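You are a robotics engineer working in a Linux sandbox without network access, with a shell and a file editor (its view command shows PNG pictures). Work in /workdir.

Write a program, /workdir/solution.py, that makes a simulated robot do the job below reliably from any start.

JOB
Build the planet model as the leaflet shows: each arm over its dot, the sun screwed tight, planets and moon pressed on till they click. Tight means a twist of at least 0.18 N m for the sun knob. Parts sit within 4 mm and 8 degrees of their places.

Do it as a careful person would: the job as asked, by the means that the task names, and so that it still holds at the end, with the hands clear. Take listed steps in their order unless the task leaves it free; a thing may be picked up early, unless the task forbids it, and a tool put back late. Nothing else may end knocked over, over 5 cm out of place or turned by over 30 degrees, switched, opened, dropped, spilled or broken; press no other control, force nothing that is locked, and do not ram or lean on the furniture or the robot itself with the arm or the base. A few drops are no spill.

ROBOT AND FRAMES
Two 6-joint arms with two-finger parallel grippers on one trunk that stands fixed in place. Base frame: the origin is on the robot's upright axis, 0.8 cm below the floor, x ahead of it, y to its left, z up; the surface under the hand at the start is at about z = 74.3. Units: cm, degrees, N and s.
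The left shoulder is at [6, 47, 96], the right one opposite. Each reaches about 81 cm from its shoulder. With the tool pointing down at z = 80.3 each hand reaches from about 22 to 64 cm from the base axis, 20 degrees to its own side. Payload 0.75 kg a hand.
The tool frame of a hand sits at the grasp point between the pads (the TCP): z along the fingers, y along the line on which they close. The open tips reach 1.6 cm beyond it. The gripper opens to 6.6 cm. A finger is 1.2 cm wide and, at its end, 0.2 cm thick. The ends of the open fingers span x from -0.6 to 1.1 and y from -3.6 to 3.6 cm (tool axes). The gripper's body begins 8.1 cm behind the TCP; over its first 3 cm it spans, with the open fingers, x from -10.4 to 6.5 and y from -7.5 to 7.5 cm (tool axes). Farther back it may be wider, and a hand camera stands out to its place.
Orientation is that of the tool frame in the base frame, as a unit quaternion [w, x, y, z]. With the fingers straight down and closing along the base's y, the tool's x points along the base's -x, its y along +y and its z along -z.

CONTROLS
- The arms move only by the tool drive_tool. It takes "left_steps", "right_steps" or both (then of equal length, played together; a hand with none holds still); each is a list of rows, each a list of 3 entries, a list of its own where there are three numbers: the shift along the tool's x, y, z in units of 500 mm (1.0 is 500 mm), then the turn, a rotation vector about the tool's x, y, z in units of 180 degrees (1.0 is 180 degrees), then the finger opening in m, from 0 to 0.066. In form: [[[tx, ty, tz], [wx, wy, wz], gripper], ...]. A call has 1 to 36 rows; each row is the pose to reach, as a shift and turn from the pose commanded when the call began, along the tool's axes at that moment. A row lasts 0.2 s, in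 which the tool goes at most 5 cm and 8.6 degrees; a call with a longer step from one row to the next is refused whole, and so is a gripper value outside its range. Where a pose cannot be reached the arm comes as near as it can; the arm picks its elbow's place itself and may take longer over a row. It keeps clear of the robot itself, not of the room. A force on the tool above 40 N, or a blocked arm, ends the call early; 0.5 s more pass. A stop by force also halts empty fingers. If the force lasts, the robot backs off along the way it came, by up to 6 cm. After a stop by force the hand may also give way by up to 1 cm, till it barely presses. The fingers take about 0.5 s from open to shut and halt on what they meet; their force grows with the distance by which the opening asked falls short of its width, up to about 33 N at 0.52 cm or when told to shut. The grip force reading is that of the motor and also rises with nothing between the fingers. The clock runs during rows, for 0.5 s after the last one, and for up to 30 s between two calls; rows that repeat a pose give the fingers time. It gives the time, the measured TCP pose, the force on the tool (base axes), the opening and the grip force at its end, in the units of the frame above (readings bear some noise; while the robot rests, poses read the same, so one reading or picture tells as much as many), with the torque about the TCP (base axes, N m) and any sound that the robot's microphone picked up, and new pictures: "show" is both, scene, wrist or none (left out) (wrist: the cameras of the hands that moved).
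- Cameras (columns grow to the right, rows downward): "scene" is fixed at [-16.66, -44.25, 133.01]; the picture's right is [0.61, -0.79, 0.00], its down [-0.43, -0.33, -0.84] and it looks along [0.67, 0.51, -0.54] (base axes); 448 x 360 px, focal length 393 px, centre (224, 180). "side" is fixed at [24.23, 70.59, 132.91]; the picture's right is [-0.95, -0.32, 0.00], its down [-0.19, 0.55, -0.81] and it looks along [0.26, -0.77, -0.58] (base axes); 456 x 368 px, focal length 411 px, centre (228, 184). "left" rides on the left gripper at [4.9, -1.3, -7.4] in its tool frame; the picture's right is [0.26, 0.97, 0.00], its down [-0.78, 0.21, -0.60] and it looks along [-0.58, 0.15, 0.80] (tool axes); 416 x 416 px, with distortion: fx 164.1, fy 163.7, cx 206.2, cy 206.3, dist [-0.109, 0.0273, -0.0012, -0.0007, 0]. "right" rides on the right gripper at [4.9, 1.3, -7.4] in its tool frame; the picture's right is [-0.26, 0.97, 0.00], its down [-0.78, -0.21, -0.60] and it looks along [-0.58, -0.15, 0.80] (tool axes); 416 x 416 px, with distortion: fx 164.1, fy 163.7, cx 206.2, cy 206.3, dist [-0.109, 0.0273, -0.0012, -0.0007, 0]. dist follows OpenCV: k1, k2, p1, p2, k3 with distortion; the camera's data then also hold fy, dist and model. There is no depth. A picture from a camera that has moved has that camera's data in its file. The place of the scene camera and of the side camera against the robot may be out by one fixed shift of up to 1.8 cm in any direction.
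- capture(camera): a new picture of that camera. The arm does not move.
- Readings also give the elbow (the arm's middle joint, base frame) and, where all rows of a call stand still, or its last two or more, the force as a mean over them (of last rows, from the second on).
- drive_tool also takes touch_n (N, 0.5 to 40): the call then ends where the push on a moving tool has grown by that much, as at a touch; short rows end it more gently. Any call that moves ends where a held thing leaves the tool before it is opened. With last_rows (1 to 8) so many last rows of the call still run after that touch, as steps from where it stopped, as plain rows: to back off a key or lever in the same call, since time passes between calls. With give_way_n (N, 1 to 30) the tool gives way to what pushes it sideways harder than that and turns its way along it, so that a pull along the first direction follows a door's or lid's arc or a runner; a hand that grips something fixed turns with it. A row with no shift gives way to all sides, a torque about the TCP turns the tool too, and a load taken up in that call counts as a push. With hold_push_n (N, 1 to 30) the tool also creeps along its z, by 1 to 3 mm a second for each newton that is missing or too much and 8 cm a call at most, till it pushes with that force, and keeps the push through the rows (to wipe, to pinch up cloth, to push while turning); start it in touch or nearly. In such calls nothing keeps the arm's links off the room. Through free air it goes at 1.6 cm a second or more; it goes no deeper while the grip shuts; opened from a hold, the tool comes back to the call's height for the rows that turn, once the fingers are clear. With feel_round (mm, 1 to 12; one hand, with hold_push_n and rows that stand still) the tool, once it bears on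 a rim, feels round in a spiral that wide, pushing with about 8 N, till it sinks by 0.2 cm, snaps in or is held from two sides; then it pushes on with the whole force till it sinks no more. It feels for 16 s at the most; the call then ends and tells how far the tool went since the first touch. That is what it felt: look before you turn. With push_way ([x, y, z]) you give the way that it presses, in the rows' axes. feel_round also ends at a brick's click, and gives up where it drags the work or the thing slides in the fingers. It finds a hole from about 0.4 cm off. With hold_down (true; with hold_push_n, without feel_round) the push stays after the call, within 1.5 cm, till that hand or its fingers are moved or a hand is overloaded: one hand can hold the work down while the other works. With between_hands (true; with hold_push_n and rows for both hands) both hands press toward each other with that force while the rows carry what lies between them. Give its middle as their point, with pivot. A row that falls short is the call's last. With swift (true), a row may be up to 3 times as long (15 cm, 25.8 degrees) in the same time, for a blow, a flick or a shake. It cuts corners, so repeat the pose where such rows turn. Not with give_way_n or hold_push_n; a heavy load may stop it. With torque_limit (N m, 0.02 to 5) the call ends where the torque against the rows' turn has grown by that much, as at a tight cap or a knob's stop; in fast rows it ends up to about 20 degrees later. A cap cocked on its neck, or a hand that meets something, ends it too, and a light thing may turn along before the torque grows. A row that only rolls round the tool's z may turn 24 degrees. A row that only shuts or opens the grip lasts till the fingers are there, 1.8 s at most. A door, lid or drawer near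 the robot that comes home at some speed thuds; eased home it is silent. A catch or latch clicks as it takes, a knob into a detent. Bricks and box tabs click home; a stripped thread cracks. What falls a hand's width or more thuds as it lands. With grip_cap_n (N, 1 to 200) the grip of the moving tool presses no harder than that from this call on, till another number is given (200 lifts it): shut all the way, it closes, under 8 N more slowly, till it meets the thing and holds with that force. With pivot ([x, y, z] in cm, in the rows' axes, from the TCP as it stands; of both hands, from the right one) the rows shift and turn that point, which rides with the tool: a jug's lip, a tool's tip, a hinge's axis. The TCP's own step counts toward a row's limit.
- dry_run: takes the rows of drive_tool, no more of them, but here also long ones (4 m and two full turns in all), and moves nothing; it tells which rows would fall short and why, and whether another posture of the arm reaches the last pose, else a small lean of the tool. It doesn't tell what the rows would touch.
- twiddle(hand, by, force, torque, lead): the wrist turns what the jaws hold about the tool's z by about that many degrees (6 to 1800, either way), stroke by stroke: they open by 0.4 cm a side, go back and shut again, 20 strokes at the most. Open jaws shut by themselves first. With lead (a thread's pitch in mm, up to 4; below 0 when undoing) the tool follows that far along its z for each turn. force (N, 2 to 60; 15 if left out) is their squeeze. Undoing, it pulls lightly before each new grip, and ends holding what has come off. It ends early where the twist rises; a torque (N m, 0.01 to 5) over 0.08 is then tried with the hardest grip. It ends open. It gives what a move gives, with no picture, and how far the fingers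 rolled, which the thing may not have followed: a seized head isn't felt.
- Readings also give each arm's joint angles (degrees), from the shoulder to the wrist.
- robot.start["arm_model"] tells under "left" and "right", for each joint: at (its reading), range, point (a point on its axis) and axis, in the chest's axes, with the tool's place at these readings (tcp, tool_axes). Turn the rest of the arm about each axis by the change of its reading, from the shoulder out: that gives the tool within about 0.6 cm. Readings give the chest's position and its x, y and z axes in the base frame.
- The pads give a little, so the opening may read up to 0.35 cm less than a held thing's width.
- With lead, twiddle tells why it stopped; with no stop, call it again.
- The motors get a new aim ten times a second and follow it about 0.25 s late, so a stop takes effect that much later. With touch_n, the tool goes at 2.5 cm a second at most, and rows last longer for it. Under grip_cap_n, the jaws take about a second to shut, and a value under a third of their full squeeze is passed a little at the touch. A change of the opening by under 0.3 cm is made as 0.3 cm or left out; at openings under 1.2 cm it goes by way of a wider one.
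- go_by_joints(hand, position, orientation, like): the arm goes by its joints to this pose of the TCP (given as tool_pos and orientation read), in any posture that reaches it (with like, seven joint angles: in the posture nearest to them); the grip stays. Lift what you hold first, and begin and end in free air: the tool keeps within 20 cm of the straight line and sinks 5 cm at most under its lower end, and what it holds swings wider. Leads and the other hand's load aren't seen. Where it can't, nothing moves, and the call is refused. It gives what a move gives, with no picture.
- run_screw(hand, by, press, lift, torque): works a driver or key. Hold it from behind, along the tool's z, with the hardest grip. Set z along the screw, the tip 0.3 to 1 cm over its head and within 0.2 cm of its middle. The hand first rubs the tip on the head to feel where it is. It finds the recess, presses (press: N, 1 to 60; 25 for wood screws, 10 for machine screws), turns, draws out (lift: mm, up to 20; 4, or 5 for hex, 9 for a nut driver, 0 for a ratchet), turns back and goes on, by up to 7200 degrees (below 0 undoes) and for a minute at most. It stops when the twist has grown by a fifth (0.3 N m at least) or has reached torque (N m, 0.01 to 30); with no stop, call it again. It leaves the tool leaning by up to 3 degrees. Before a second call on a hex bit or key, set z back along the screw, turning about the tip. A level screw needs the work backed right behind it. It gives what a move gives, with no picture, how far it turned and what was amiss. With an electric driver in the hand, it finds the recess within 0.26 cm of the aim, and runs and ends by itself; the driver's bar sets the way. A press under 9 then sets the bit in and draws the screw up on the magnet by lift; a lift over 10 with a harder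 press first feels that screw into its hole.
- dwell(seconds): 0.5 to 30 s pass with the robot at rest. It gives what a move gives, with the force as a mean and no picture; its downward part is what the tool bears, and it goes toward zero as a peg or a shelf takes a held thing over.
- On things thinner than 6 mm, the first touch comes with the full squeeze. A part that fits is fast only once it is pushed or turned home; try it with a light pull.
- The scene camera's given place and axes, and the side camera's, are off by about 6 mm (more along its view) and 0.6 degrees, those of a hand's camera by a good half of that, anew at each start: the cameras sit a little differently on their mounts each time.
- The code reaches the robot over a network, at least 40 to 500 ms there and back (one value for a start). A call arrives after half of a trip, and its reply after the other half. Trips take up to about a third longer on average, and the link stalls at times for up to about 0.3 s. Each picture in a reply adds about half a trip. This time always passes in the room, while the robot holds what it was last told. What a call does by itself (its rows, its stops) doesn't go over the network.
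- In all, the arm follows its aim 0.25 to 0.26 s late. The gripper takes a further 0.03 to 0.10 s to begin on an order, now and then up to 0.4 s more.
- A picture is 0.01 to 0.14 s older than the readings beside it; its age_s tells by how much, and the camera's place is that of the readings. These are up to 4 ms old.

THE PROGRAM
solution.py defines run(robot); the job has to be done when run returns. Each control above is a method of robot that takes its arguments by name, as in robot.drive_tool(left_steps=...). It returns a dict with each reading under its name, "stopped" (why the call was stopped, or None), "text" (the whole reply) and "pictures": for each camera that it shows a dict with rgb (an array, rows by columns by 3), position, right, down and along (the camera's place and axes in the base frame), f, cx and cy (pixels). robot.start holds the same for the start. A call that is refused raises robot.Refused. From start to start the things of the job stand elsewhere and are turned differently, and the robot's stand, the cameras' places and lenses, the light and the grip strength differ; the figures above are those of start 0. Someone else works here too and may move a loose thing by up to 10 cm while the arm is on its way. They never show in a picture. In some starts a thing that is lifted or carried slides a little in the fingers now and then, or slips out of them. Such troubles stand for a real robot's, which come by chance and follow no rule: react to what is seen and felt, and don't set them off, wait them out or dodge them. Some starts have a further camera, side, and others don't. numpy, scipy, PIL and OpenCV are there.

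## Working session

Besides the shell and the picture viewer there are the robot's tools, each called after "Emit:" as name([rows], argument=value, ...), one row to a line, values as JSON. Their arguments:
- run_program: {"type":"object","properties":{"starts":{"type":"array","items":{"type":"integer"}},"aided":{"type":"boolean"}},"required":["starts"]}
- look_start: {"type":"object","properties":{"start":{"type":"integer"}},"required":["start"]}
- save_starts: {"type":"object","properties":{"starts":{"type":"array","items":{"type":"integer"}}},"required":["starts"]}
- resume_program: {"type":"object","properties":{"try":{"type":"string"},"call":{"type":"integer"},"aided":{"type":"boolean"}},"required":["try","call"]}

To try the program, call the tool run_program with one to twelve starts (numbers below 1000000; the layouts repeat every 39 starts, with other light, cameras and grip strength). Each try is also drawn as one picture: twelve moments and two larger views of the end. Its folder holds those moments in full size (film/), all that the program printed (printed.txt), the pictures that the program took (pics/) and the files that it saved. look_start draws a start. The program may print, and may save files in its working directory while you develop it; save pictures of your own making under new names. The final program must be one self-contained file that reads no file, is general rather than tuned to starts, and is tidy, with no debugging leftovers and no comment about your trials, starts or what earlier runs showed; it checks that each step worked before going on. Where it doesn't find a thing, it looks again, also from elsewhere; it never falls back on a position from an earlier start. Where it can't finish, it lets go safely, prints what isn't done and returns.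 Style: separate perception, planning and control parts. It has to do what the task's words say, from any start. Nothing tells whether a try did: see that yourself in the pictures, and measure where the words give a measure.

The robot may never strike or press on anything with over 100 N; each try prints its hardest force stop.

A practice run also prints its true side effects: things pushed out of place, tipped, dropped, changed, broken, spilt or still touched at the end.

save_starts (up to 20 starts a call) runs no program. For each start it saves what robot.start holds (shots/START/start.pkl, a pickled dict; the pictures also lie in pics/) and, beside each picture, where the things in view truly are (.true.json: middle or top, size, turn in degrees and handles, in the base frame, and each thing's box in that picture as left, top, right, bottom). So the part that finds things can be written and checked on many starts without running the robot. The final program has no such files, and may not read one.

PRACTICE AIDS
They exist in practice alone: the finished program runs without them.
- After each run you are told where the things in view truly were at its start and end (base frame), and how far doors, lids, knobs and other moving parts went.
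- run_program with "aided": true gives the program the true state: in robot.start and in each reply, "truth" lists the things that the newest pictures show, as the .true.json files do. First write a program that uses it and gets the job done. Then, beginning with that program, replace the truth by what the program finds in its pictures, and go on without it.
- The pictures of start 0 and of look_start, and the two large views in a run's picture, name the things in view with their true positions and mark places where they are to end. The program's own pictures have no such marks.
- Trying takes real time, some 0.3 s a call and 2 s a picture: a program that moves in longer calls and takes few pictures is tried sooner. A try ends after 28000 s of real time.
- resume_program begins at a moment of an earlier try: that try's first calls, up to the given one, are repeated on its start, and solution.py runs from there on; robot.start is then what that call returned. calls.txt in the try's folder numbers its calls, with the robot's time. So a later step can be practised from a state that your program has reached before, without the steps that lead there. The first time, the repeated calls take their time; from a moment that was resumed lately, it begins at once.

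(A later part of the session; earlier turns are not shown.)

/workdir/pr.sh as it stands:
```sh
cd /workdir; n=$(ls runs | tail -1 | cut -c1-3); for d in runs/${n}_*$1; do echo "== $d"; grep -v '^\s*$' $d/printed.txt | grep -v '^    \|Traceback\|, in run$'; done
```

```bash
cd /workdir; ls runs | tail -15; wc -l src/*.py; sh pr.sh | grep -v '^  \|checkpoint' | cut -c1-200 | head -220
```

```text
027_start26
027_start30
027_start35
027_start36
027_start6
028_start0
028_start11
028_start12
028_start14
028_start16
028_start18
028_start28
028_start30
028_start35
028_start7
    26 src/a_head.py
   148 src/b_geom.py
   177 src/c_kit.py
   339 src/d_view.py
   310 src/e_find.py
   399 src/f_plan.py
   157 src/g_hand.py
   128 src/h_watch.py
   288 src/i_build.py
  1972 total
== runs/028_start0
saturn arm left lean 30 yb 120 cost 2.8 True 35.5
jupiter arm right lean 22 yb 120 cost 3.3 True 68.3
Setback: stopped in row 5 (right hand): the held thing left the tool; the commanded pose is now the measured one
jupiter arm right lean 22 yb 120 cost 3.3 True 169.8
mars arm left lean 35 yb -120 cost 2.8 True 131.7
earth arm right lean 30 yb 90 cost 3.9 True 220.7
venus arm left lean 35 yb -120 cost 2.6 True 274.4
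mercury arm right lean 22 yb -120 cost 3.6 True 323.9
Setback: stopped in row 7 (right hand): the held thing left the tool; the commanded pose is now the measured one
mercury arm right lean 22 yb -120 cost 3.5 True 408.9
spacer collar left lean 35 yb -90 cost 2.6 True 467.7
sun knob right lean 35 yb -90 cost 0.9 True 551.2
venus ball right lean 30 yb -90 cost 1.7 True 904.1
mercury ball right lean 22 yb -90 cost 5.6 True 1001.9
mars ball left lean 35 yb -90 cost 2.2 True 1080.6
Setback: the mars ball is not where it was
Stopped: the mars ball is nowhere to be seen
Not done: mars ball, moon ball, earth ball, saturn ball, jupiter ball
real 2074 cpu 68 views 197
== runs/028_start11
saturn arm left lean 35 yb 120 cost 2.8 True 36.6
jupiter arm right lean 30 yb 60 cost 8.4 True 71.1
Setback: stopped in row 6 (right hand): the held thing left the tool; the commanded pose is now the measured one
jupiter arm right lean 30 yb 60 cost 8.4 True 180.0
mars arm left lean 30 yb -120 cost 2.2 True 140.0
earth arm left lean 30 yb 90 cost 5.1 True 271.6
venus arm left lean 22 yb -120 cost 2.6 True 328.7
Setback: the venus arm is not where it was
venus arm left lean 30 yb -120 cost 2.1 True 363.7
mercury arm right lean 22 yb -60 cost 2.4 False 220.5
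mercury arm left lean -35 yb -90 cost 7.4 True 407.8
spacer collar left lean 30 yb -90 cost 1.7 True 497.1
sun knob left lean 30 yb -90 cost 0.9 True 563.7
venus ball left lean -25 yb -90 cost 8.4 True 978.3
mercury ball right lean 30 yb -90 cost 2.4 False 1056.3
mercury ball left lean 35 yb -90 cost 2.7 True 1036.9
mars ball left lean 30 yb -90 cost 1.9 True 1183.1
moon ball right lean 30 yb -90 cost 3.4 True 1257.2
earth ball right lean 30 yb -90 cost 2.9 True 1326.0
saturn ball left lean 30 yb -90 cost 3.4 True 1410.9
IndexError: index 0 is out of bounds for axis 0 with size 0
CRASH
real 2301 cpu 88 views 213
== runs/028_start12
saturn arm left lean 35 yb 60 cost 3.7 True 37.4
jupiter arm right lean 30 yb 60 cost 7.0 True 71.2
mars arm left lean 30 yb -120 cost 2.1 True 141.6
earth arm right lean 30 yb 90 cost 5.6 True 184.8
venus arm left lean 30 yb -120 cost 2.2 True 237.8
mercury arm right lean -35 yb 60 cost 5.8 False 287.2
mercury arm left lean 35 yb 90 cost 4.0 True 328.1
Setback: the mercury arm is not where it was
mercury arm left lean 35 yb 90 cost 4.5 True 395.3
spacer collar left lean 30 yb -90 cost 1.7 True 469.4
sun knob left lean 30 yb -90 cost 1.2 True 507.4
venus ball left lean 22 yb -90 cost 3.5 True 928.0
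mercury ball right lean 40 yb -90 cost 3.3 True 1013.1
mars ball left lean 30 yb -90 cost 1.9 True 1092.9
Stopped: there is no way to bring the moon ball to its seat
Not done: moon ball, earth ball, saturn ball, jupiter ball
real 1909 cpu 61 views 158
== runs/028_start14
saturn arm left lean 22 yb 120 cost 4.5 True 36.9
jupiter arm right lean 22 yb 60 cost 8.1 True 70.4
mars arm left lean 35 yb -120 cost 2.7 True 136.4
earth arm right lean 30 yb 90 cost 4.0 True 181.8
venus arm left lean 30 yb -120 cost 2.9 True 227.3
mercury arm right lean -25 yb -60 cost 7.7 True 276.4
spacer collar left lean 35 yb -90 cost 1.7 True 381.0
sun knob right lean 35 yb -90 cost 1.1 True 443.6
venus ball right lean 40 yb -90 cost 4.4 True 477.7
Setback: the venus ball is not where it was
Stopped: the venus ball is nowhere to be seen
Not done: venus ball, mercury ball, mars ball, moon ball, earth ball, saturn ball, jupiter ball
real 1914 cpu 62 views 161
== runs/028_start16
saturn arm left lean 22 yb 120 cost 4.8 True 40.6
jupiter arm right lean 22 yb 60 cost 7.9 True 77.5
mars arm left lean 40 yb -120 cost 3.0 True 158.5
earth arm right lean 30 yb 90 cost 3.4 True 205.3
venus arm left lean 22 yb 90 cost 3.5 False 260.9
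venus arm left lean 30 yb -120 cost 2.5 True 354.5
mercury arm right lean -25 yb -120 cost 6.9 False 318.3
mercury arm left lean 30 yb 90 cost 3.4 True 404.4
IndexError: index 0 is out of bounds for axis 0 with size 0
CRASH
real 696 cpu 42 views 81
== runs/028_start18
saturn arm left lean 30 yb 120 cost 2.7 True 41.4
Setback: stopped in row 6 (left hand): the held thing left the tool; the commanded pose is now the measured one
saturn arm left lean 30 yb 120 cost 2.7 True 150.5
jupiter arm right lean 30 yb 60 cost 7.8 True 79.4
mars arm left lean 22 yb 120 cost 4.0 True 226.1
earth arm right lean 35 yb 90 cost 4.5 True 302.1
venus arm left lean 22 yb -60 cost 3.3 True 357.0
mercury arm right lean 30 yb -120 cost 3.1 False 435.2
mercury arm left lean 30 yb 90 cost 5.1 True 490.5
spacer collar left lean 30 yb -90 cost 1.8 True 624.2
sun knob left lean 40 yb -90 cost 1.5 True 677.5
venus ball left lean 22 yb -90 cost 3.3 True 1098.4
Setback: the mercury ball is not where it was
mercury ball right lean 35 yb -90 cost 1.3 False 1244.1
mercury ball left lean 30 yb -90 cost 2.4 True 1318.2
mars ball left lean 30 yb -90 cost 1.9 True 1407.0
moon ball right lean 56 yb 99 cost 4.9 False 1486.2
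moon ball right lean -50 yb -11 cost 1.5 False 1576.1
moon ball right lean 30 yb -90 cost 3.3 True 1642.8
earth ball right lean 30 yb -90 cost 1.6 True 1726.3
Setback: the earth ball is not where it was
Stopped: there is no way to bring the earth ball to its seat
Not done: earth ball, saturn ball, jupiter ball
real 2693 cpu 125 views 244
== runs/028_start28
saturn arm left lean -45 yb -60 cost 6.9 True 36.2
jupiter arm right lean 30 yb 60 cost 7.7 True 69.4
mars arm left lean 22 yb 120 cost 3.9 False 150.8
mars arm right lean 30 yb -60 cost 2.6 True 195.9
earth arm right lean 35 yb 90 cost 4.4 True 271.2
venus arm left lean 35 yb -120 cost 3.9 True 231.4
mercury arm right lean 22 yb -90 cost 4.4 False 312.2
mercury arm left lean -35 yb -90 cost 7.3 True 362.2
spacer collar left lean 40 yb -90 cost 2.3 True 460.7
sun knob right lean 35 yb -90 cost 1.4 True 394.9
venus ball left lean 35 yb -90 cost 3.4 False 1006.4
venus ball right lean 40 yb -90 cost 4.9 True 1065.4
Setback: the venus ball does not go over its pin
venus ball right lean 40 yb -90 cost 3.1 True 1171.8
Setback: the venus ball does not click
Setback: the venus ball does not click
Setback: the venus ball does not click
Setback: the venus ball does not click
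Setback: the venus ball does not click
Setback: the venus ball does not click
Setback: the venus ball does not click
Setback: the venus ball does not click
Setback: the venus ball does not click
Setback: the venus ball does not click
Setback: the venus ball does not click
Setback: the venus ball does not click
Setback: the venus ball does not click
Setback: the venus ball does not click
Setback: the venus ball does not click
Setback: the venus ball does not click
Setback: the venus ball does not click
Stopped: the venus ball could not be fitted
Not done: venus ball, mercury ball, mars ball, moon ball, earth ball, saturn ball, jupiter ball
real 2294 cpu 76 views 198
== runs/028_start30
saturn arm left lean 30 yb 60 cost 3.0 True 44.7
jupiter arm right lean 22 yb 60 cost 4.8 True 85.6
mars arm left lean 30 yb -120 cost 2.4 True 171.2
earth arm left lean 22 yb -60 cost 3.3 True 291.4
venus arm left lean 22 yb -60 cost 4.1 True 347.0
mercury arm right lean -35 yb 60 cost 5.5 False 232.7
mercury arm left lean 35 yb 90 cost 3.6 True 413.7
spacer collar left lean 30 yb -90 cost 1.7 True 540.6
sun knob right lean 35 yb -90 cost 1.2 True 614.5
Setback: the venus ball is not where it was
venus ball left lean 22 yb -90 cost 2.8 True 1089.8
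Setback: the venus ball does not click
Setback: the mercury ball is not where it was
IndexError: index 0 is out of bounds for axis 0 with size 0
CRASH
real 1907 cpu 54 views 133
== runs/028_start35
saturn arm left lean -35 yb -90 cost 8.1 True 39.1
jupiter arm left lean -35 yb 120 cost 5.4 True 151.5
mars arm left lean 30 yb -120 cost 2.1 True 194.7
earth arm right lean 35 yb 90 cost 5.2 True 75.7
venus arm left lean 22 yb -60 cost 2.6 True 239.3
mercury arm right lean 22 yb 90 cost 3.7 False 296.5
mercury arm left lean -45 yb -90 cost 7.5 True 334.9
Setback: the mercury arm is not where it was
IndexError: index 0 is out of bounds for axis 0 with size 0
CRASH
real 649 cpu 40 views 74
== runs/028_start7
saturn arm left lean 30 yb 120 cost 2.7 True 36.0
jupiter arm left lean -45 yb 60 cost 7.3 True 134.9
mars arm left lean 30 yb -120 cost 2.4 True 184.5
earth arm right lean 35 yb 90 cost 4.5 True 68.7
venus arm left lean 30 yb -120 cost 2.1 True 236.8
mercury arm right lean 40 yb -120 cost 4.9 False 281.2
mercury arm left lean 35 yb 90 cost 3.9 True 323.0
Setback: stopped in row 26 (left hand): the held thing left the tool; the commanded pose is now the measured one
Stopped: there is no way to bring the mercury arm to its seat
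Not done: mercury arm, spacer collar, sun knob, venus ball, mercury ball, mars ball, moon ball, earth ball, saturn ball, jupiter ball
real 688 cpu 45 views 79
```

```bash
cd /workdir; cat src/a_head.py src/b_geom.py src/c_kit.py
```

```text
"""Build the planet model: six arms on the hexagonal post, the collar, the sun and the balls.

The joint readings are only roughly true, so every hand picture is located against the
grid of the cutting mat and the rings of the dial, and these fixes calibrate the arms as
the work goes on. Poses are 4 x 4 matrices in the mat's frame (z = 0 on its top); units
are cm, degrees and N.

The file has five parts: the kit, geometry, perception, planning and control.
"""
from collections import namedtuple
from functools import lru_cache, partial
from itertools import product

import cv2
import numpy as np
from scipy import ndimage
from scipy.spatial.distance import cdist
from scipy.spatial.transform import Rotation


class Setback(Exception):
    """A step did not work; it may be tried again."""


class Blocked(Setback):
    """There is no plan for a part as things stand."""

# ======================================================================================
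# Geometry
# ======================================================================================

X, Y, Z = np.eye(3)


def turn(vector):
    """The rotation matrix of a rotation vector in degrees."""
    return cv2.Rodrigues(np.radians(np.asarray(vector, float)))[0]


def turn_vector(matrix):
    return np.degrees(Rotation.from_matrix(matrix).as_rotvec())


def pose(position=(0, 0, 0), rotation=np.eye(3)):
    result = np.eye(4)
    result[:3, :3], result[:3, 3] = rotation, position
    return result


def inverse(frame):
    return pose(-frame[:3, 3] @ frame[:3, :3], frame[:3, :3].T)


def apply(frame, points):
    return np.asarray(points, float) @ frame[:3, :3].T + frame[:3, 3]


def shifted(frame, shift):
    return pose(frame[:3, 3] + shift, frame[:3, :3])


def spun(frame, angle):
    """The frame turned about its own z."""
    return pose(frame[:3, 3], frame[:3, :3] @ turn(Z * angle))


def nudged(frame, step):
    """The frame after a shift and a turn about its own origin, both in the outer axes."""
    return pose(frame[:3, 3] + step[:3], turn(step[3:6]) @ frame[:3, :3])


def difference(goal, frame):
    """The step that nudges frame onto goal."""
    return np.r_[goal[:3, 3] - frame[:3, 3], turn_vector(goal[:3, :3] @ frame[:3, :3].T)]


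def swing(start, end):
    """The least rotation that takes one direction to another."""
    normal = np.cross(start, end)
    angle = np.degrees(np.arctan2(length(normal), start @ end))
    return turn(unit(normal if length(normal) > 1e-6 else np.cross(start, X)) * angle)


def length(vectors):
    return np.linalg.norm(vectors, axis=-1)


def unit(vectors):
    return vectors / np.maximum(length(vectors), 1e-9)[..., None]


def wrap(value, period=360.0):
    return (value + period / 2) % period - period / 2


def bearing(vector):
    return np.degrees(np.arctan2(vector[1], vector[0]))


def tilt(frame):
    return np.degrees(np.arccos(np.clip(frame[2, 2], -1, 1)))


def spoke(angles):
    """Level unit vectors at these bearings."""
    angles = np.radians(angles)
    return np.stack([np.cos(angles), np.sin(angles), np.zeros_like(angles)], -1)


def robust_weights(errors, scale):
    return 1 / (1 + (errors / scale) ** 2) ** 2


class Linkage:
    """The nominal kinematics of one arm; joints are signed like those of the right arm."""

    def __init__(self, model, chest):
        moving = [0, 1, 3, 4, 5, 6]
        points, at = np.array(model["point"]), model["at"]
        mirror = np.sign(model["axis"][0][2])
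        self.signs = np.array([mirror, 1, 1, mirror, 1, mirror])
        self.limits = np.sort(np.array(model["range"])[moving] * self.signs[:, None])
        self.shoulder = points[1] + chest
        self.upper = length(points[3] - points[1])
        self.fore = length(points[5] - points[3])
        self.tool = length(model["tcp"] - points[5])
        self.crook = np.degrees(np.arccos(unit(points[3] - points[1])[2])) - at[1]

    def chain(self, joints):
        """Shoulder, elbow and wrist, the six joint axes, and the tool's pose."""
        waist = turn(Z * joints[0])
        forearm = waist @ turn(Y * (joints[1] + joints[2]))
        elbow = self.shoulder + waist @ turn(Y * (joints[1] + self.crook))[:, 2] * self.upper
        wrist = elbow + forearm[:, 2] * self.fore
        rolled = forearm @ turn(Z * joints[3])
        tool = rolled @ turn(Y * joints[4]) @ turn(Z * joints[5])
        pivots = np.array([self.shoulder, self.shoulder, elbow, wrist, wrist, wrist])
        axes = np.array([Z, waist[:, 1], waist[:, 1], forearm[:, 2], rolled[:, 1], tool[:, 2]])
        return pivots, axes, pose(wrist + tool[:, 2] * self.tool, tool)

    def forward(self, joints):
        return self.chain(joints)[2]

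    def solve(self, tool):
        """The joints with the elbow up and the wrist bent down; None if out of reach."""
        wrist = tool[:3, 3] - tool[:3, 2] * self.tool - self.shoulder
        cosine = (wrist @ wrist - self.upper ** 2 - self.fore ** 2) / (2 * self.upper * self.fore)
        if abs(cosine) > 1:
            return None
        bend = np.arccos(cosine)
        lift = (np.arctan2(length(wrist[:2]), wrist[2])
                - np.arctan2(self.fore * np.sin(bend), self.upper + self.fore * cosine))
        rest = (turn(Z * bearing(wrist)) @ turn(Y * np.degrees(lift + bend))).T @ tool[:3, :3]
        return np.array([bearing(wrist), np.degrees(lift) - self.crook,
                         np.degrees(bend) + self.crook, bearing(rest[:, 2]),
                         np.degrees(np.arccos(np.clip(rest[2, 2], -1, 1))),
                         bearing(rest[2] * [-1, 1, 0])])

    def torques(self, joints, force):
        """The joint torques (N m) with which the tool exerts a force."""
        pivots, axes, tool = self.chain(joints)
        return (np.cross(tool[:3, 3] - pivots, force) * axes).sum(1) / 100

    def weight(self, joints):
        """Roughly the torques (N m) that the arm's own weight puts on the joints."""
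        pivots, axes, tool = self.chain(joints)
        loads = ((0.3 * pivots[1] + 0.7 * pivots[2], 2), (0.4 * pivots[2] + 0.6 * pivots[3], 3),
                 (apply(tool, [-1.5, 0, -11]), 6))
        total = np.zeros(6)
        for centre, carried_by in loads:
            lever = centre - pivots
            total[:carried_by] += (lever[:, 0] * axes[:, 1] - lever[:, 1] * axes[:, 0])[:carried_by]
        return 0.077 * total



# ======================================================================================
# The kit
# ======================================================================================

GRID_PITCH, MAT_THICKNESS, MAT_COLOUR = 2.0, 0.8, np.array([74, 128, 92])
DIAL_RADIUS, DIAL_TOP, DOT_RADIUS = 12.8, 1.62, 0.75
RING_RADII = np.array([11.4, 9.825, 8.25, 6.675, 5.1, 3.725])
POST_FOOT, POST_SHOULDER, POST_TOP = 2.62, 10.4, 12.7
HUB_FLAT, HUB_HOLE, HUB_HEIGHT, HUB_COLOUR = 1.3, 0.52, 1.3, (140, 100, 28)
COLLAR_COLOUR, SUN_COLOUR = (48, 45, 42), (242, 188, 40)
# Polished faces run from dark to glaring with the light.
SHADES = {HUB_COLOUR: [(60, 42, 12), (95, 66, 18), (200, 145, 40), (250, 195, 70), (255, 230, 150), (255, 250, 225)],
          COLLAR_COLOUR: [(90, 83, 75), (150, 138, 122)], SUN_COLOUR: [(215, 145, 15)]}
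ROD_RADIUS, BRANCH_DROP, CUP_RADIUS, CUP_TOP, PIN_LENGTH = 0.15, 2.2, 0.45, 11.94, 0.7
SOCKET_RADIUS, KNOB_BASE, COLLAR_HEIGHT, RING_RADIUS, SCREW_PITCH = 0.5, 0.95, 1.2, 2.2, 0.1
LEVEL = 10  # A part that is tilted by less than this counts as standing.
LEAFLET_WIDTH, LEAFLET_RISE = 42.0, np.array([15.0, 0, 26.0])

# From the bottom up: the bearing of the arm's dot, and how far out its pins stand.
ARMS = {"saturn": (180, [11.6]), "jupiter": (0, [10.0]), "mars": (120, [8.4]),
        "earth": (300, [6.8, 9.8]), "venus": (60, [5.2]), "mercury": (240, [3.8])}
# In the leaflet's order: the radius, the height of the middle and the colour.
BALLS = {"sun": (2.1, 2.2, SUN_COLOUR),
         "venus": (1.0, 1.3, (240, 217, 88)), "mercury": (0.8, 1.1, (160, 154, 142)),
         "mars": (0.9, 1.22, (192, 68, 43)), "moon": (0.7, 0.93, (245, 240, 227)),
         "earth": (1.0, 1.4, (63, 125, 187)),
         "saturn": (1.3, 1.6, (239, 226, 164)), "jupiter": (1.6, 1.9, (238, 181, 105))}


def line(start, end, radius=0.0, pitch=0.3):
    """Samples of a sharp edge, or of both flanks of a rod: point, direction, signed radius."""
    start, end = np.array(start, float), np.array(end, float)
    count = int(length(end - start) / pitch) + 1
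    return [np.r_[start + (end - start) * (k + 0.5) / count, unit(end - start), flank]
            for k in range(count) for flank in {radius, -radius}]


def circle(centre, radius, count=24):
    return [np.r_[centre + radius * spoke(angle), spoke(angle + 90), 0]
            for angle in np.arange(count) * 360 / count]


def hexagon(height, flat):
    corners = Z * height + spoke(np.arange(30, 391, 60.0)) * flat / np.cos(np.pi / 6)
    return [sample for a, b in zip(corners, corners[1:]) for sample in line(a, b)]


def beads(start, end, radius):
    """Spheres (centre, radius) that fill a rod."""
    count = int(length(np.subtract(end, start)) / max(radius, 0.5)) + 2
    return [np.r_[point, radius] for point in np.linspace(start, end, count)]


def placed(frame, spheres):
    return np.c_[apply(frame, spheres[:, :3]), spheres[:, 3]]


def wreath(centre, radius, thickness, count=12):
    return [np.r_[centre + radius * spoke(angle), thickness] for angle in np.arange(count) * 360 / count]


class Thing:
    """A rigid thing: its edges and the spheres that fill it, in its own frame, and its pose.

    radius is half the width at which it is gripped; a round thing is a sphere of that
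    radius on a socket. foot is the height of its origin when it stands, and base the
    radius on which it stands. A part is fitted when it is on the model, and fast once it
    has been pushed or screwed home.
    """

    def __init__(self, name, kind, edges, body, radius=0.0, foot=0.0, colour=None):
        self.name, self.kind, self.radius, self.foot, self.colour = name, kind, radius, foot, colour
        self.edges, self.body = np.reshape(edges, (-1, 7)), np.array(body)
        self.round = kind in ("ball", "knob")
        self.span = 2 * (RING_RADIUS if str(self) == "saturn ball" else radius)
        self.base, self.depth = {"ball": SOCKET_RADIUS, "knob": KNOB_BASE}.get(kind, radius), 0.9
        self.pose, self.last_place, self.fitted, self.fast = None, None, False, False

    def __str__(self):
        return f"{self.name} {self.kind}"

    def lose(self):
        if self.pose is not None:
            self.pose, self.last_place, self.fitted = None, self.pose[:3, 3], False

    def spheres(self, frame=None):
        return placed(self.pose if frame is None else frame, self.body)

    def rest_height(self, frame):
        """How high its origin is when it rests on level ground, turned like frame."""
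        cosine, sine = frame[2, 2], length(frame[2, :2])
        return max(self.foot * cosine + self.base * sine, self.span / 2 * sine, self.radius * self.round)

    def outline(self, eye):
        """Points and directions of the edges as they are seen from a point of its frame."""
        points, directions = self.edges[:, :3], self.edges[:, 3:6]
        points = points + self.edges[:, 6:] * unit(np.cross(directions, points - eye))
        if not self.round:
            return points, directions
        sights = unit(eye - points)
        seen = (length(np.cross(points, sights)) > self.radius) | ((points * sights).sum(1) > 0)
        sine, axis = self.radius / length(eye), unit(eye)
        side = unit(np.cross(axis, X))
        outward = spoke(np.arange(0, 360, 10.0))[:, :2] @ [side, np.cross(axis, side)]
        rim = self.radius * (axis * sine + outward * np.sqrt(max(1 - sine ** 2, 0)))
        return np.r_[rim, points[seen]], np.r_[np.cross(axis, outward), directions[seen]]


def hub_height(name):
    """The height of the middle of an arm's hub in the finished model."""
    return POST_FOOT + (list(ARMS).index(name) + 0.5) * HUB_HEIGHT


def make_hub(stub=()):
    edges = [*hexagon(HUB_HEIGHT / 2, HUB_FLAT), *hexagon(HUB_HEIGHT / 2, HUB_HOLE), *stub]
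    return Thing("bare", "hub", edges, wreath(0, 0.8, 0.65, 6), HUB_FLAT, HUB_HEIGHT / 2, HUB_COLOUR)


def make_arm(name):
    reaches, cup = ARMS[name][1], CUP_TOP - hub_height(name)
    rods = [([1.6, 0, 0], [reaches[0], 0, 0]), ([reaches[0], 0, 0], [reaches[0], 0, cup - 0.6])]
    for reach in reaches[1:]:
        rods += [([reaches[0], 0, cup - BRANCH_DROP], [reach, 0, cup - BRANCH_DROP]),
                 ([reach, 0, cup - BRANCH_DROP], [reach, 0, cup - 0.6])]
    edges, body = list(make_hub().edges), list(make_hub().body)
    for start, end in rods:
        edges += line(start, end, ROD_RADIUS)
        body += beads(start, end, 0.25)
    for reach in reaches:
        edges += circle(np.array([reach, 0, cup]), CUP_RADIUS, 12)
        body += [[reach, 0, cup - 0.3, 0.5], [reach, 0, cup + PIN_LENGTH - 0.25, 0.3]]
    return Thing(name, "arm", edges, body, HUB_FLAT, HUB_HEIGHT / 2, HUB_COLOUR)


def make_ball(name):
    radius, foot, colour = BALLS[name]
    edges, body = [], [[0, 0, 0, radius], [0, 0, SOCKET_RADIUS - foot, SOCKET_RADIUS]]
    if name == "saturn":
        edges, body = circle(0 * Z, RING_RADIUS, 48), body + wreath(0, 1.9, 0.3, 20)
    return Thing(name, "knob" if name == "sun" else "ball", edges, body, radius, foot, colour)


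def make_pin():
    """The top of an arm, with its origin where a ball comes to sit."""
    edges = circle(0 * Z, CUP_RADIUS, 20) + line(-2.2 * Z, -0.7 * Z, ROD_RADIUS, 0.5)
    return Thing("upright", "pin", edges, [[0, 0, 0, PIN_LENGTH]], CUP_RADIUS, 0, HUB_COLOUR)


def make_collar():
    edges = circle(0.6 * Z, 1.2) + circle(-0.6 * Z, 1.2) + circle(0.6 * Z, 0.6) + line(-0.6 * Z, 0.6 * Z, 1.2)
    return Thing("spacer", "collar", edges, wreath(0, 0.6, 0.6, 6), 1.2, 0.6, COLLAR_COLOUR)


def make_dial():
    body = beads(POST_FOOT * Z, (POST_TOP - 0.6) * Z, 0.6) + wreath(DIAL_TOP * Z, 1.0, 1.0, 6)
    for radius in np.arange(DIAL_RADIUS - 1.3, 2, -1.8):
        body += wreath(0.3 * Z, radius, 1.6, int(3.5 * radius))
    return Thing("star", "dial", [], body)


def make_leaflet():
    left, right = Y * LEAFLET_WIDTH / 2, -Y * LEAFLET_WIDTH / 2
    edges = line(left, right, pitch=1.0)
    for corner in (left, right):
        edges += line(corner, corner + LEAFLET_RISE, pitch=1.0)
    body, behind = [], np.cross(Y, unit(LEAFLET_RISE))
    for share in np.linspace(0.04, 0.96, 13):
        row = share * LEAFLET_RISE + 1.3 * behind
        body += [np.r_[point, 1.8] for point in np.linspace(row + left - Y, row + right + Y, 18)]
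    return Thing("standing", "leaflet", edges, body)


def make_parts():
    """The loose parts in the order in which the leaflet has them fitted."""
    return [make_arm(name) for name in ARMS] + [make_collar()] + [make_ball(name) for name in BALLS]
```

```bash
cd /workdir; cat src/g_hand.py src/h_watch.py
```

```text
# ======================================================================================
# Control: one hand
# ======================================================================================

class Hand:
    """Drives one arm in joint space, making up for the sag and the friction of its joints."""

    FRICTION = np.array([0.2, 0.15, 0.2, 0.15, 0.12, 0.25])
    LOAD_FRICTION = np.array([0, 0.07, 0.05, 0, 0, 0])
    LEAST_STEP = np.array([0.035, 0.06, 0.08, 0.12, 0.1, 0.3])
    SAG = np.array([0, -0.16, -0.16, 0, 0, 0])
    COMPLIANCE = np.array([0.28, 0.28, 0.28, 1.0, 1.0, 2.0])

    def __init__(self, robot, side, stand):
        self.robot, self.side = robot, side
        self.sign, self.clicked = 1 if side == "left" else -1, False
        self.linkage = Linkage(robot.start["arm_model"][side], np.round(robot.start["chest position"], 1))
        self.calibration = Calibration(self.linkage, stand)
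        self.read(robot.start)
        self.command, self.opening = self.joints, self.width
        self.mount = inverse(self.linkage.forward(self.joints)) @ View(robot.start["pictures"][side]).pose
        self.slack = np.array([-self.FRICTION, self.FRICTION])
        self.home = self.linkage.solve(pose([34, self.sign * 42, 106], aim(180, 0)))
        self.in_step, self.load, self.hold = False, None, None

    def read(self, reply):
        def reading(name):
            return reply[f"{self.side}_{name}"]

        self.reply, self.width, self.force = reply, reading("width"), np.array(reading("wrist_force"))
        self.clicked |= any(sound in str(reply.get("heard")) for sound in ("snap", "click"))
        if reply.get("heard") or reply.get("stopped"): D('  !!', reply.get("heard"), reply.get("stopped")) #D
        rounded = np.delete(reading("joint angles"), 2) * self.linkage.signs
        pivots, axes, tool = self.linkage.chain(rounded)
        slopes = np.radians(np.cross(axes, tool[:3, 3] - pivots))
        miss = reading("tool_pos") - tool[:3, 3]
        self.joints = rounded + slopes @ np.linalg.solve(slopes.T @ slopes + 0.06 * np.eye(3), miss)

    @property
    def tool(self):
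        """The gripper's true pose on the mat."""
        return self.calibration.tool(self.joints)

    @property
    def gripping(self):
        """Whether the fingers stand as wide as the load is."""
        return self.load is not None and self.width > 1.7 * self.load.radius - 0.25

    def posture(self, tool):
        joints = self.calibration.joints(tool)
        if joints is None:
            raise Setback(f"a place is out of the {self.side} hand's reach")
        return joints

    def order(self, control, **arguments):
        """Make a call that moves this arm; a stop or a refusal is a setback."""
        try:
            self.read(getattr(self.robot, control)(**arguments))
        except self.robot.Refused as refusal:
            raise Setback(f"refused: {refusal}") from None
        short = any(words in self.reply["text"] for words in ("out of reach", "approached as far as"))
        if self.reply["stopped"] or short:
            self.command, self.in_step = self.joints, False
            raise Setback(self.reply["stopped"] or f"the {self.side} arm fell short")

    def jump(self, joints):
        """Go to joints by an absolute order, after which the commanded pose is known."""
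        goal = self.linkage.forward(joints)
        self.order("go_by_joints", hand=self.side, position=goal[:3, 3].tolist(),
                   orientation=np.roll(Rotation.from_matrix(goal[:3, :3]).as_quat(), 1).tolist(),
                   like=np.insert(joints * self.linkage.signs, 2, 0).tolist())
        self.command, self.in_step = joints, True

    def send(self, commands, **options):
        """Play joint commands, one a row."""
        commands = self.eased(commands)
        for first in range(0, len(commands), 36):
            batch = commands[first:first + 36]
            origin = inverse(self.linkage.forward(self.command))
            steps = [origin @ self.linkage.forward(command) for command in batch]
            rows = [[(step[:3, 3] / 50).tolist(), (turn_vector(step[:3, :3]) / 180).tolist(),
                     min(float(self.opening) / 100, 0.066)] for step in steps]
            self.order("drive_tool", **{f"{self.side}_steps": rows}, **options)
            self.command = batch[-1]

    def idle_command(self, joints):
        """The command at which the joints rest here without straining against friction."""
        return joints + self.SAG * self.linkage.weight(joints) + self.slack.mean(0)

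    def follow(self, path, pace=4.0, learn=0.25, push=(0, 0, 0), **options):
        """Run through a path of joint values, at most pace cm a row, exerting the force push.

        In free air, learn is the share of the final miss that is put down to friction.
        """
        points = [self.joints]
        for goal in path:
            start = points[-1]
            marks = [self.linkage.forward(joints) for joints in np.linspace(start, goal, 7)]
            steps = np.array([difference(b, a) for a, b in zip(marks, marks[1:])])
            rows = max(6 * length(steps[:, :3]).max() / pace, 0.82 * length(steps[:, 3:]).max(),
                       np.abs(goal - start).max() / 10)
            points += list(np.linspace(start, goal, int(rows) + 2)[1:])
        points = [joints + self.COMPLIANCE * self.linkage.torques(joints, push) for joints in points]
        rest, commands = self.joints, []
        for joints in points[1:]:
            ways = np.sign(joints - rest) * (np.abs(joints - rest) > self.LEAST_STEP)
            rest = np.where(ways, joints, rest)
            friction = (self.slack[1] - self.slack[0]) / 2 + self.LOAD_FRICTION * np.abs(self.linkage.weight(rest))
            commands.append(self.idle_command(rest) + ways * np.maximum(friction, 0.01))
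        self.send(commands, **options)
        self.slack = np.clip(self.slack + learn * np.clip(rest - self.joints, -0.7, 0.7) * [ways < 0, ways > 0], -2, 2)

    def glide(self, tool, pace=1.0, **manner):
        """Take the gripper to a pose on a straight line."""
        start = self.tool
        step = difference(tool, start)
        shares = np.linspace(0, 1, int(max(length(step[:3]) / pace, length(step[3:]) / 4)) + 2)[1:]
        path = [self.posture(nudged(start, share * step)) for share in shares]
        if np.abs(np.diff([self.joints] + path, axis=0)).max() > 60:
            raise Setback(f"the {self.side} hand cannot go straight there")
        self.follow(path, 1.2 * pace, **manner)

    def settle(self, tool, tolerance=0.07, tries=6):
        """Glide to a pose through free air, and correct what friction leaves over."""
        for _ in range(tries):
            miss = difference(tool, self.tool)
            if length(miss * [1, 1, 0.3, 0.03, 0.03, 0.03]) < tolerance:
                break
            self.glide(tool)

    def dipped(self, joints, depth):
        """The joints after the shoulder alone has lowered the gripper, which it does very straight."""
        return joints + [0, np.degrees(depth / self.linkage.torques(joints, -100 * Z)[1]), 0, 0, 0, 0]

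    def eased(self, commands):
        """The commands, with rows put in where a step would be too long for one row."""
        result = [self.command]
        for command in commands:
            step = difference(self.linkage.forward(command), self.linkage.forward(result[-1]))
            rows = int(max(length(step[:3]) / 4.5, length(step[3:]) / 7.5)) + 1
            result += list(np.linspace(result[-1], command, rows + 1)[1:])
        return result[1:]

    def set_opening(self, opening, **options):
        """Let the joints rest, then move the fingers."""
        self.send([self.idle_command(self.joints)])
        self.opening = opening
        self.send([self.command] * 2, **options)

    def remount(self, mount):
        self.calibration.reseat(self.mount, mount)
        self.mount = mount

    def picture(self):
        return View(self.robot.capture(camera=self.side)["pictures"][self.side])



# ======================================================================================
# Control: looking round
# ======================================================================================

class Surveyor:
    """Takes the hands' cameras about and keeps the scene up to date."""

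    # Places of the left hand from the dial's middle, with heading and lean; the right mirrors them.
    TOUR = [((-10, 6, 20), 100, -10), ((-6, 12, 24), 180, 0), ((0, 18, 19), 70, -10), ((-10, 20, 18), 225, 0),
            ((-8, 24, 20), 180, 0), ((-4, 26, 20), 135, 0), ((0, 30, 19), 90, 0), ((3, 30, 18), 270, 0)]

    def __init__(self, robot):
        self.robot, self.scene = robot, Scene()
        self.hands = [Hand(robot, side, pose([-50, 0, -74.3])) for side in ("left", "right")]
        self.planner = Planner(self.scene, self.hands)

    def look(self, hand):
        """A new picture; where it shows enough printed lines, they calibrate the arm."""
        view, dial = hand.picture(), self.scene.dial
        view.pose, spread = hand.calibration.predict(hand.joints, hand.mount)
        fix = locate(view, spread, None if dial.pose is None else dial.pose[:2, 3])
        view.located = fix is not None
        view.mask_gripper(view.pose @ inverse(hand.mount), hand.width)
        if view.located:
            hand.calibration.correct(hand.joints, hand.mount, view.pose, fix.information)
            if fix.centre is not None:
                yaw = find_dial_yaw(fix.centre, [view], 0 if dial.pose is None else bearing(dial.pose[:3, 0]))
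                self.scene.move_dial(pose(np.r_[fix.centre, 0], turn(Z * yaw)))
        return view

    def tour(self, hand):
        """Pictures of the hand's half of the table, from above all that stands on it."""
        views = []
        for place, heading, lean in self.TOUR:
            middle = np.zeros(3) if self.scene.dial.pose is None else self.scene.dial.pose[:3, 3]
            tool = pose(middle + np.multiply(place, [1, hand.sign, 1]), aim(heading * hand.sign, lean))
            while (joints := hand.calibration.joints(tool)) is None or joints[2] < 30:
                tool = shifted(tool, [-1, hand.sign, 0])
            hand.follow([joints])
            views.append(self.look(hand))
        hand.follow([hand.home])
        return views

    def survey(self):
        """Calibrate both hands and find the dial, the leaflet, the mat and the parts."""
        scene, views = self.scene, []
        for hand in self.hands:
            hand.jump(hand.home)
        for hand in self.hands:
            seen = self.tour(hand)
            mean = View(dict(self.robot.start["pictures"][hand.side], rgb=np.mean([v.rgb for v in seen], 0)))
            mean.pose = hand.mount
            hand.remount(fit_mount(mean, hand.width))
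            for view in seen:
                view.mask_gripper(view.pose @ inverse(hand.mount), hand.width)
            views += [view for view in seen if view.located]
        if scene.dial.pose is None:
            raise Setback("the dial was not found")
        centre = scene.dial.pose[:2, 3]
        scene.move_dial(pose(np.r_[centre, 0], turn(Z * find_dial_yaw(centre, best_views(views, np.r_[centre, 0])))))
        mosaic = Mosaic(views, centre + [-30, -44], centre + [36, 44])
        scene.leaflet.pose, scene.mat = find_leaflet(scene.leaflet, mosaic), find_mat(mosaic)
        for part, frame in find_parts(scene.parts, mosaic, scene.obstacles()).items():
            part.pose = frame
        scene.clutter = find_clutter(mosaic, scene.mat, scene.obstacles())

    def views_of(self, point, elevations, nearest):
        """Pictures of a point from different sides, taken by the nearer hand."""
        hand = min(self.hands, key=lambda hand: length(apply(hand.calibration.base(), hand.linkage.shoulder) - point))
        hand.opening, views = OPEN, []
        self.make_room(hand)
        for elevation in elevations:
            joints = self.planner.viewpoint(hand, point, (elevation, elevation - 12), nearest * 1.2 ** np.arange(5),
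                                            [unit(point - view.position) for view in views])
            if joints is not None:
                self.travel(hand, joints)
                views.append(self.look(hand))
        return views

    def inspect(self, part):
        """Look closely at how a part stands or lies."""
        views = self.views_of(part.pose[:3, 3], [88, 55, 55, 55], 11.5)
        located = [view for view in views if view.located]
        trusted = located if len(located) > 1 else views
        frame = track(part, fit_any_way(part, part.pose, trusted), trusted, spread_of(0.3, 0.3, 0.01, 0.01))
        D('  inspect', part, frame is not None and (difference(frame, part.pose), frame[2, 3], tilt(frame)), [view.index for view in views], len(located), TR(part)) #D
        if frame is None:
            part.lose()
            raise Setback(f"the {part} is not where it was")
        part.pose = grounded(part, find_axis(part, frame, views) if part.round else frame)

    def search(self, part):
        """Look for a part where it last was, in its seat or on the table, then all over the table."""
        scene, centre, views = self.scene, self.scene.dial.pose[:3, 3], []
        last = centre if part.last_place is None else part.last_place * [1, 1, 0]
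        patches = [centre + [x, y, 0] for x, y in product((-12, 14), (-30, -11, 11, 30))]
        if length(scene.seat(part)[:2, 3] - last[:2]) < 4:
            frame = track(part, scene.seat(part), self.views_of(scene.seat(part)[:3, 3], [60] * 3, 14), spread_of(0.2, 0.3, 1, 3))
            D('  on seat?', frame is not None and difference(frame, scene.seat(part)), TR(part)) #D
            if frame is not None:
                part.pose, part.fitted = frame, True
                return
        for point in [last] + sorted(patches, key=lambda patch: length(patch - last)):
            views += [view for view in self.views_of(point, [72] * 4, 17) if view.located]
            mosaic = Mosaic(views[-4:], point[:2] - 17, point[:2] + 17)
            missing = [other for other in scene.parts if other.pose is None]
            for found, frame in find_parts(missing, mosaic, scene.obstacles()).items():
                found.pose = frame
                D('  found', found, frame[:3, 3], last, 'tilt %.0f' % tilt(frame), TR(found), [view.index for view in views]) #D
            if part.pose is not None:
                return
        raise Blocked(f"the {part} is nowhere to be seen")

    def make_room(self, hand):
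        """Park the other hand."""
        for other in self.hands:
            if other is not hand and other.load is None and np.abs(other.joints - other.home)[:3].max() > 5:
                other.follow(self.planner.route(other, np.r_[other.home[:5], other.joints[5]]))

    def travel(self, hand, joints):
        """Take a hand to joints through free air."""
        self.make_room(hand)
        hand.follow(self.planner.route(hand, joints))

    def reach(self, hand, tool):
        self.travel(hand, hand.posture(tool))
```

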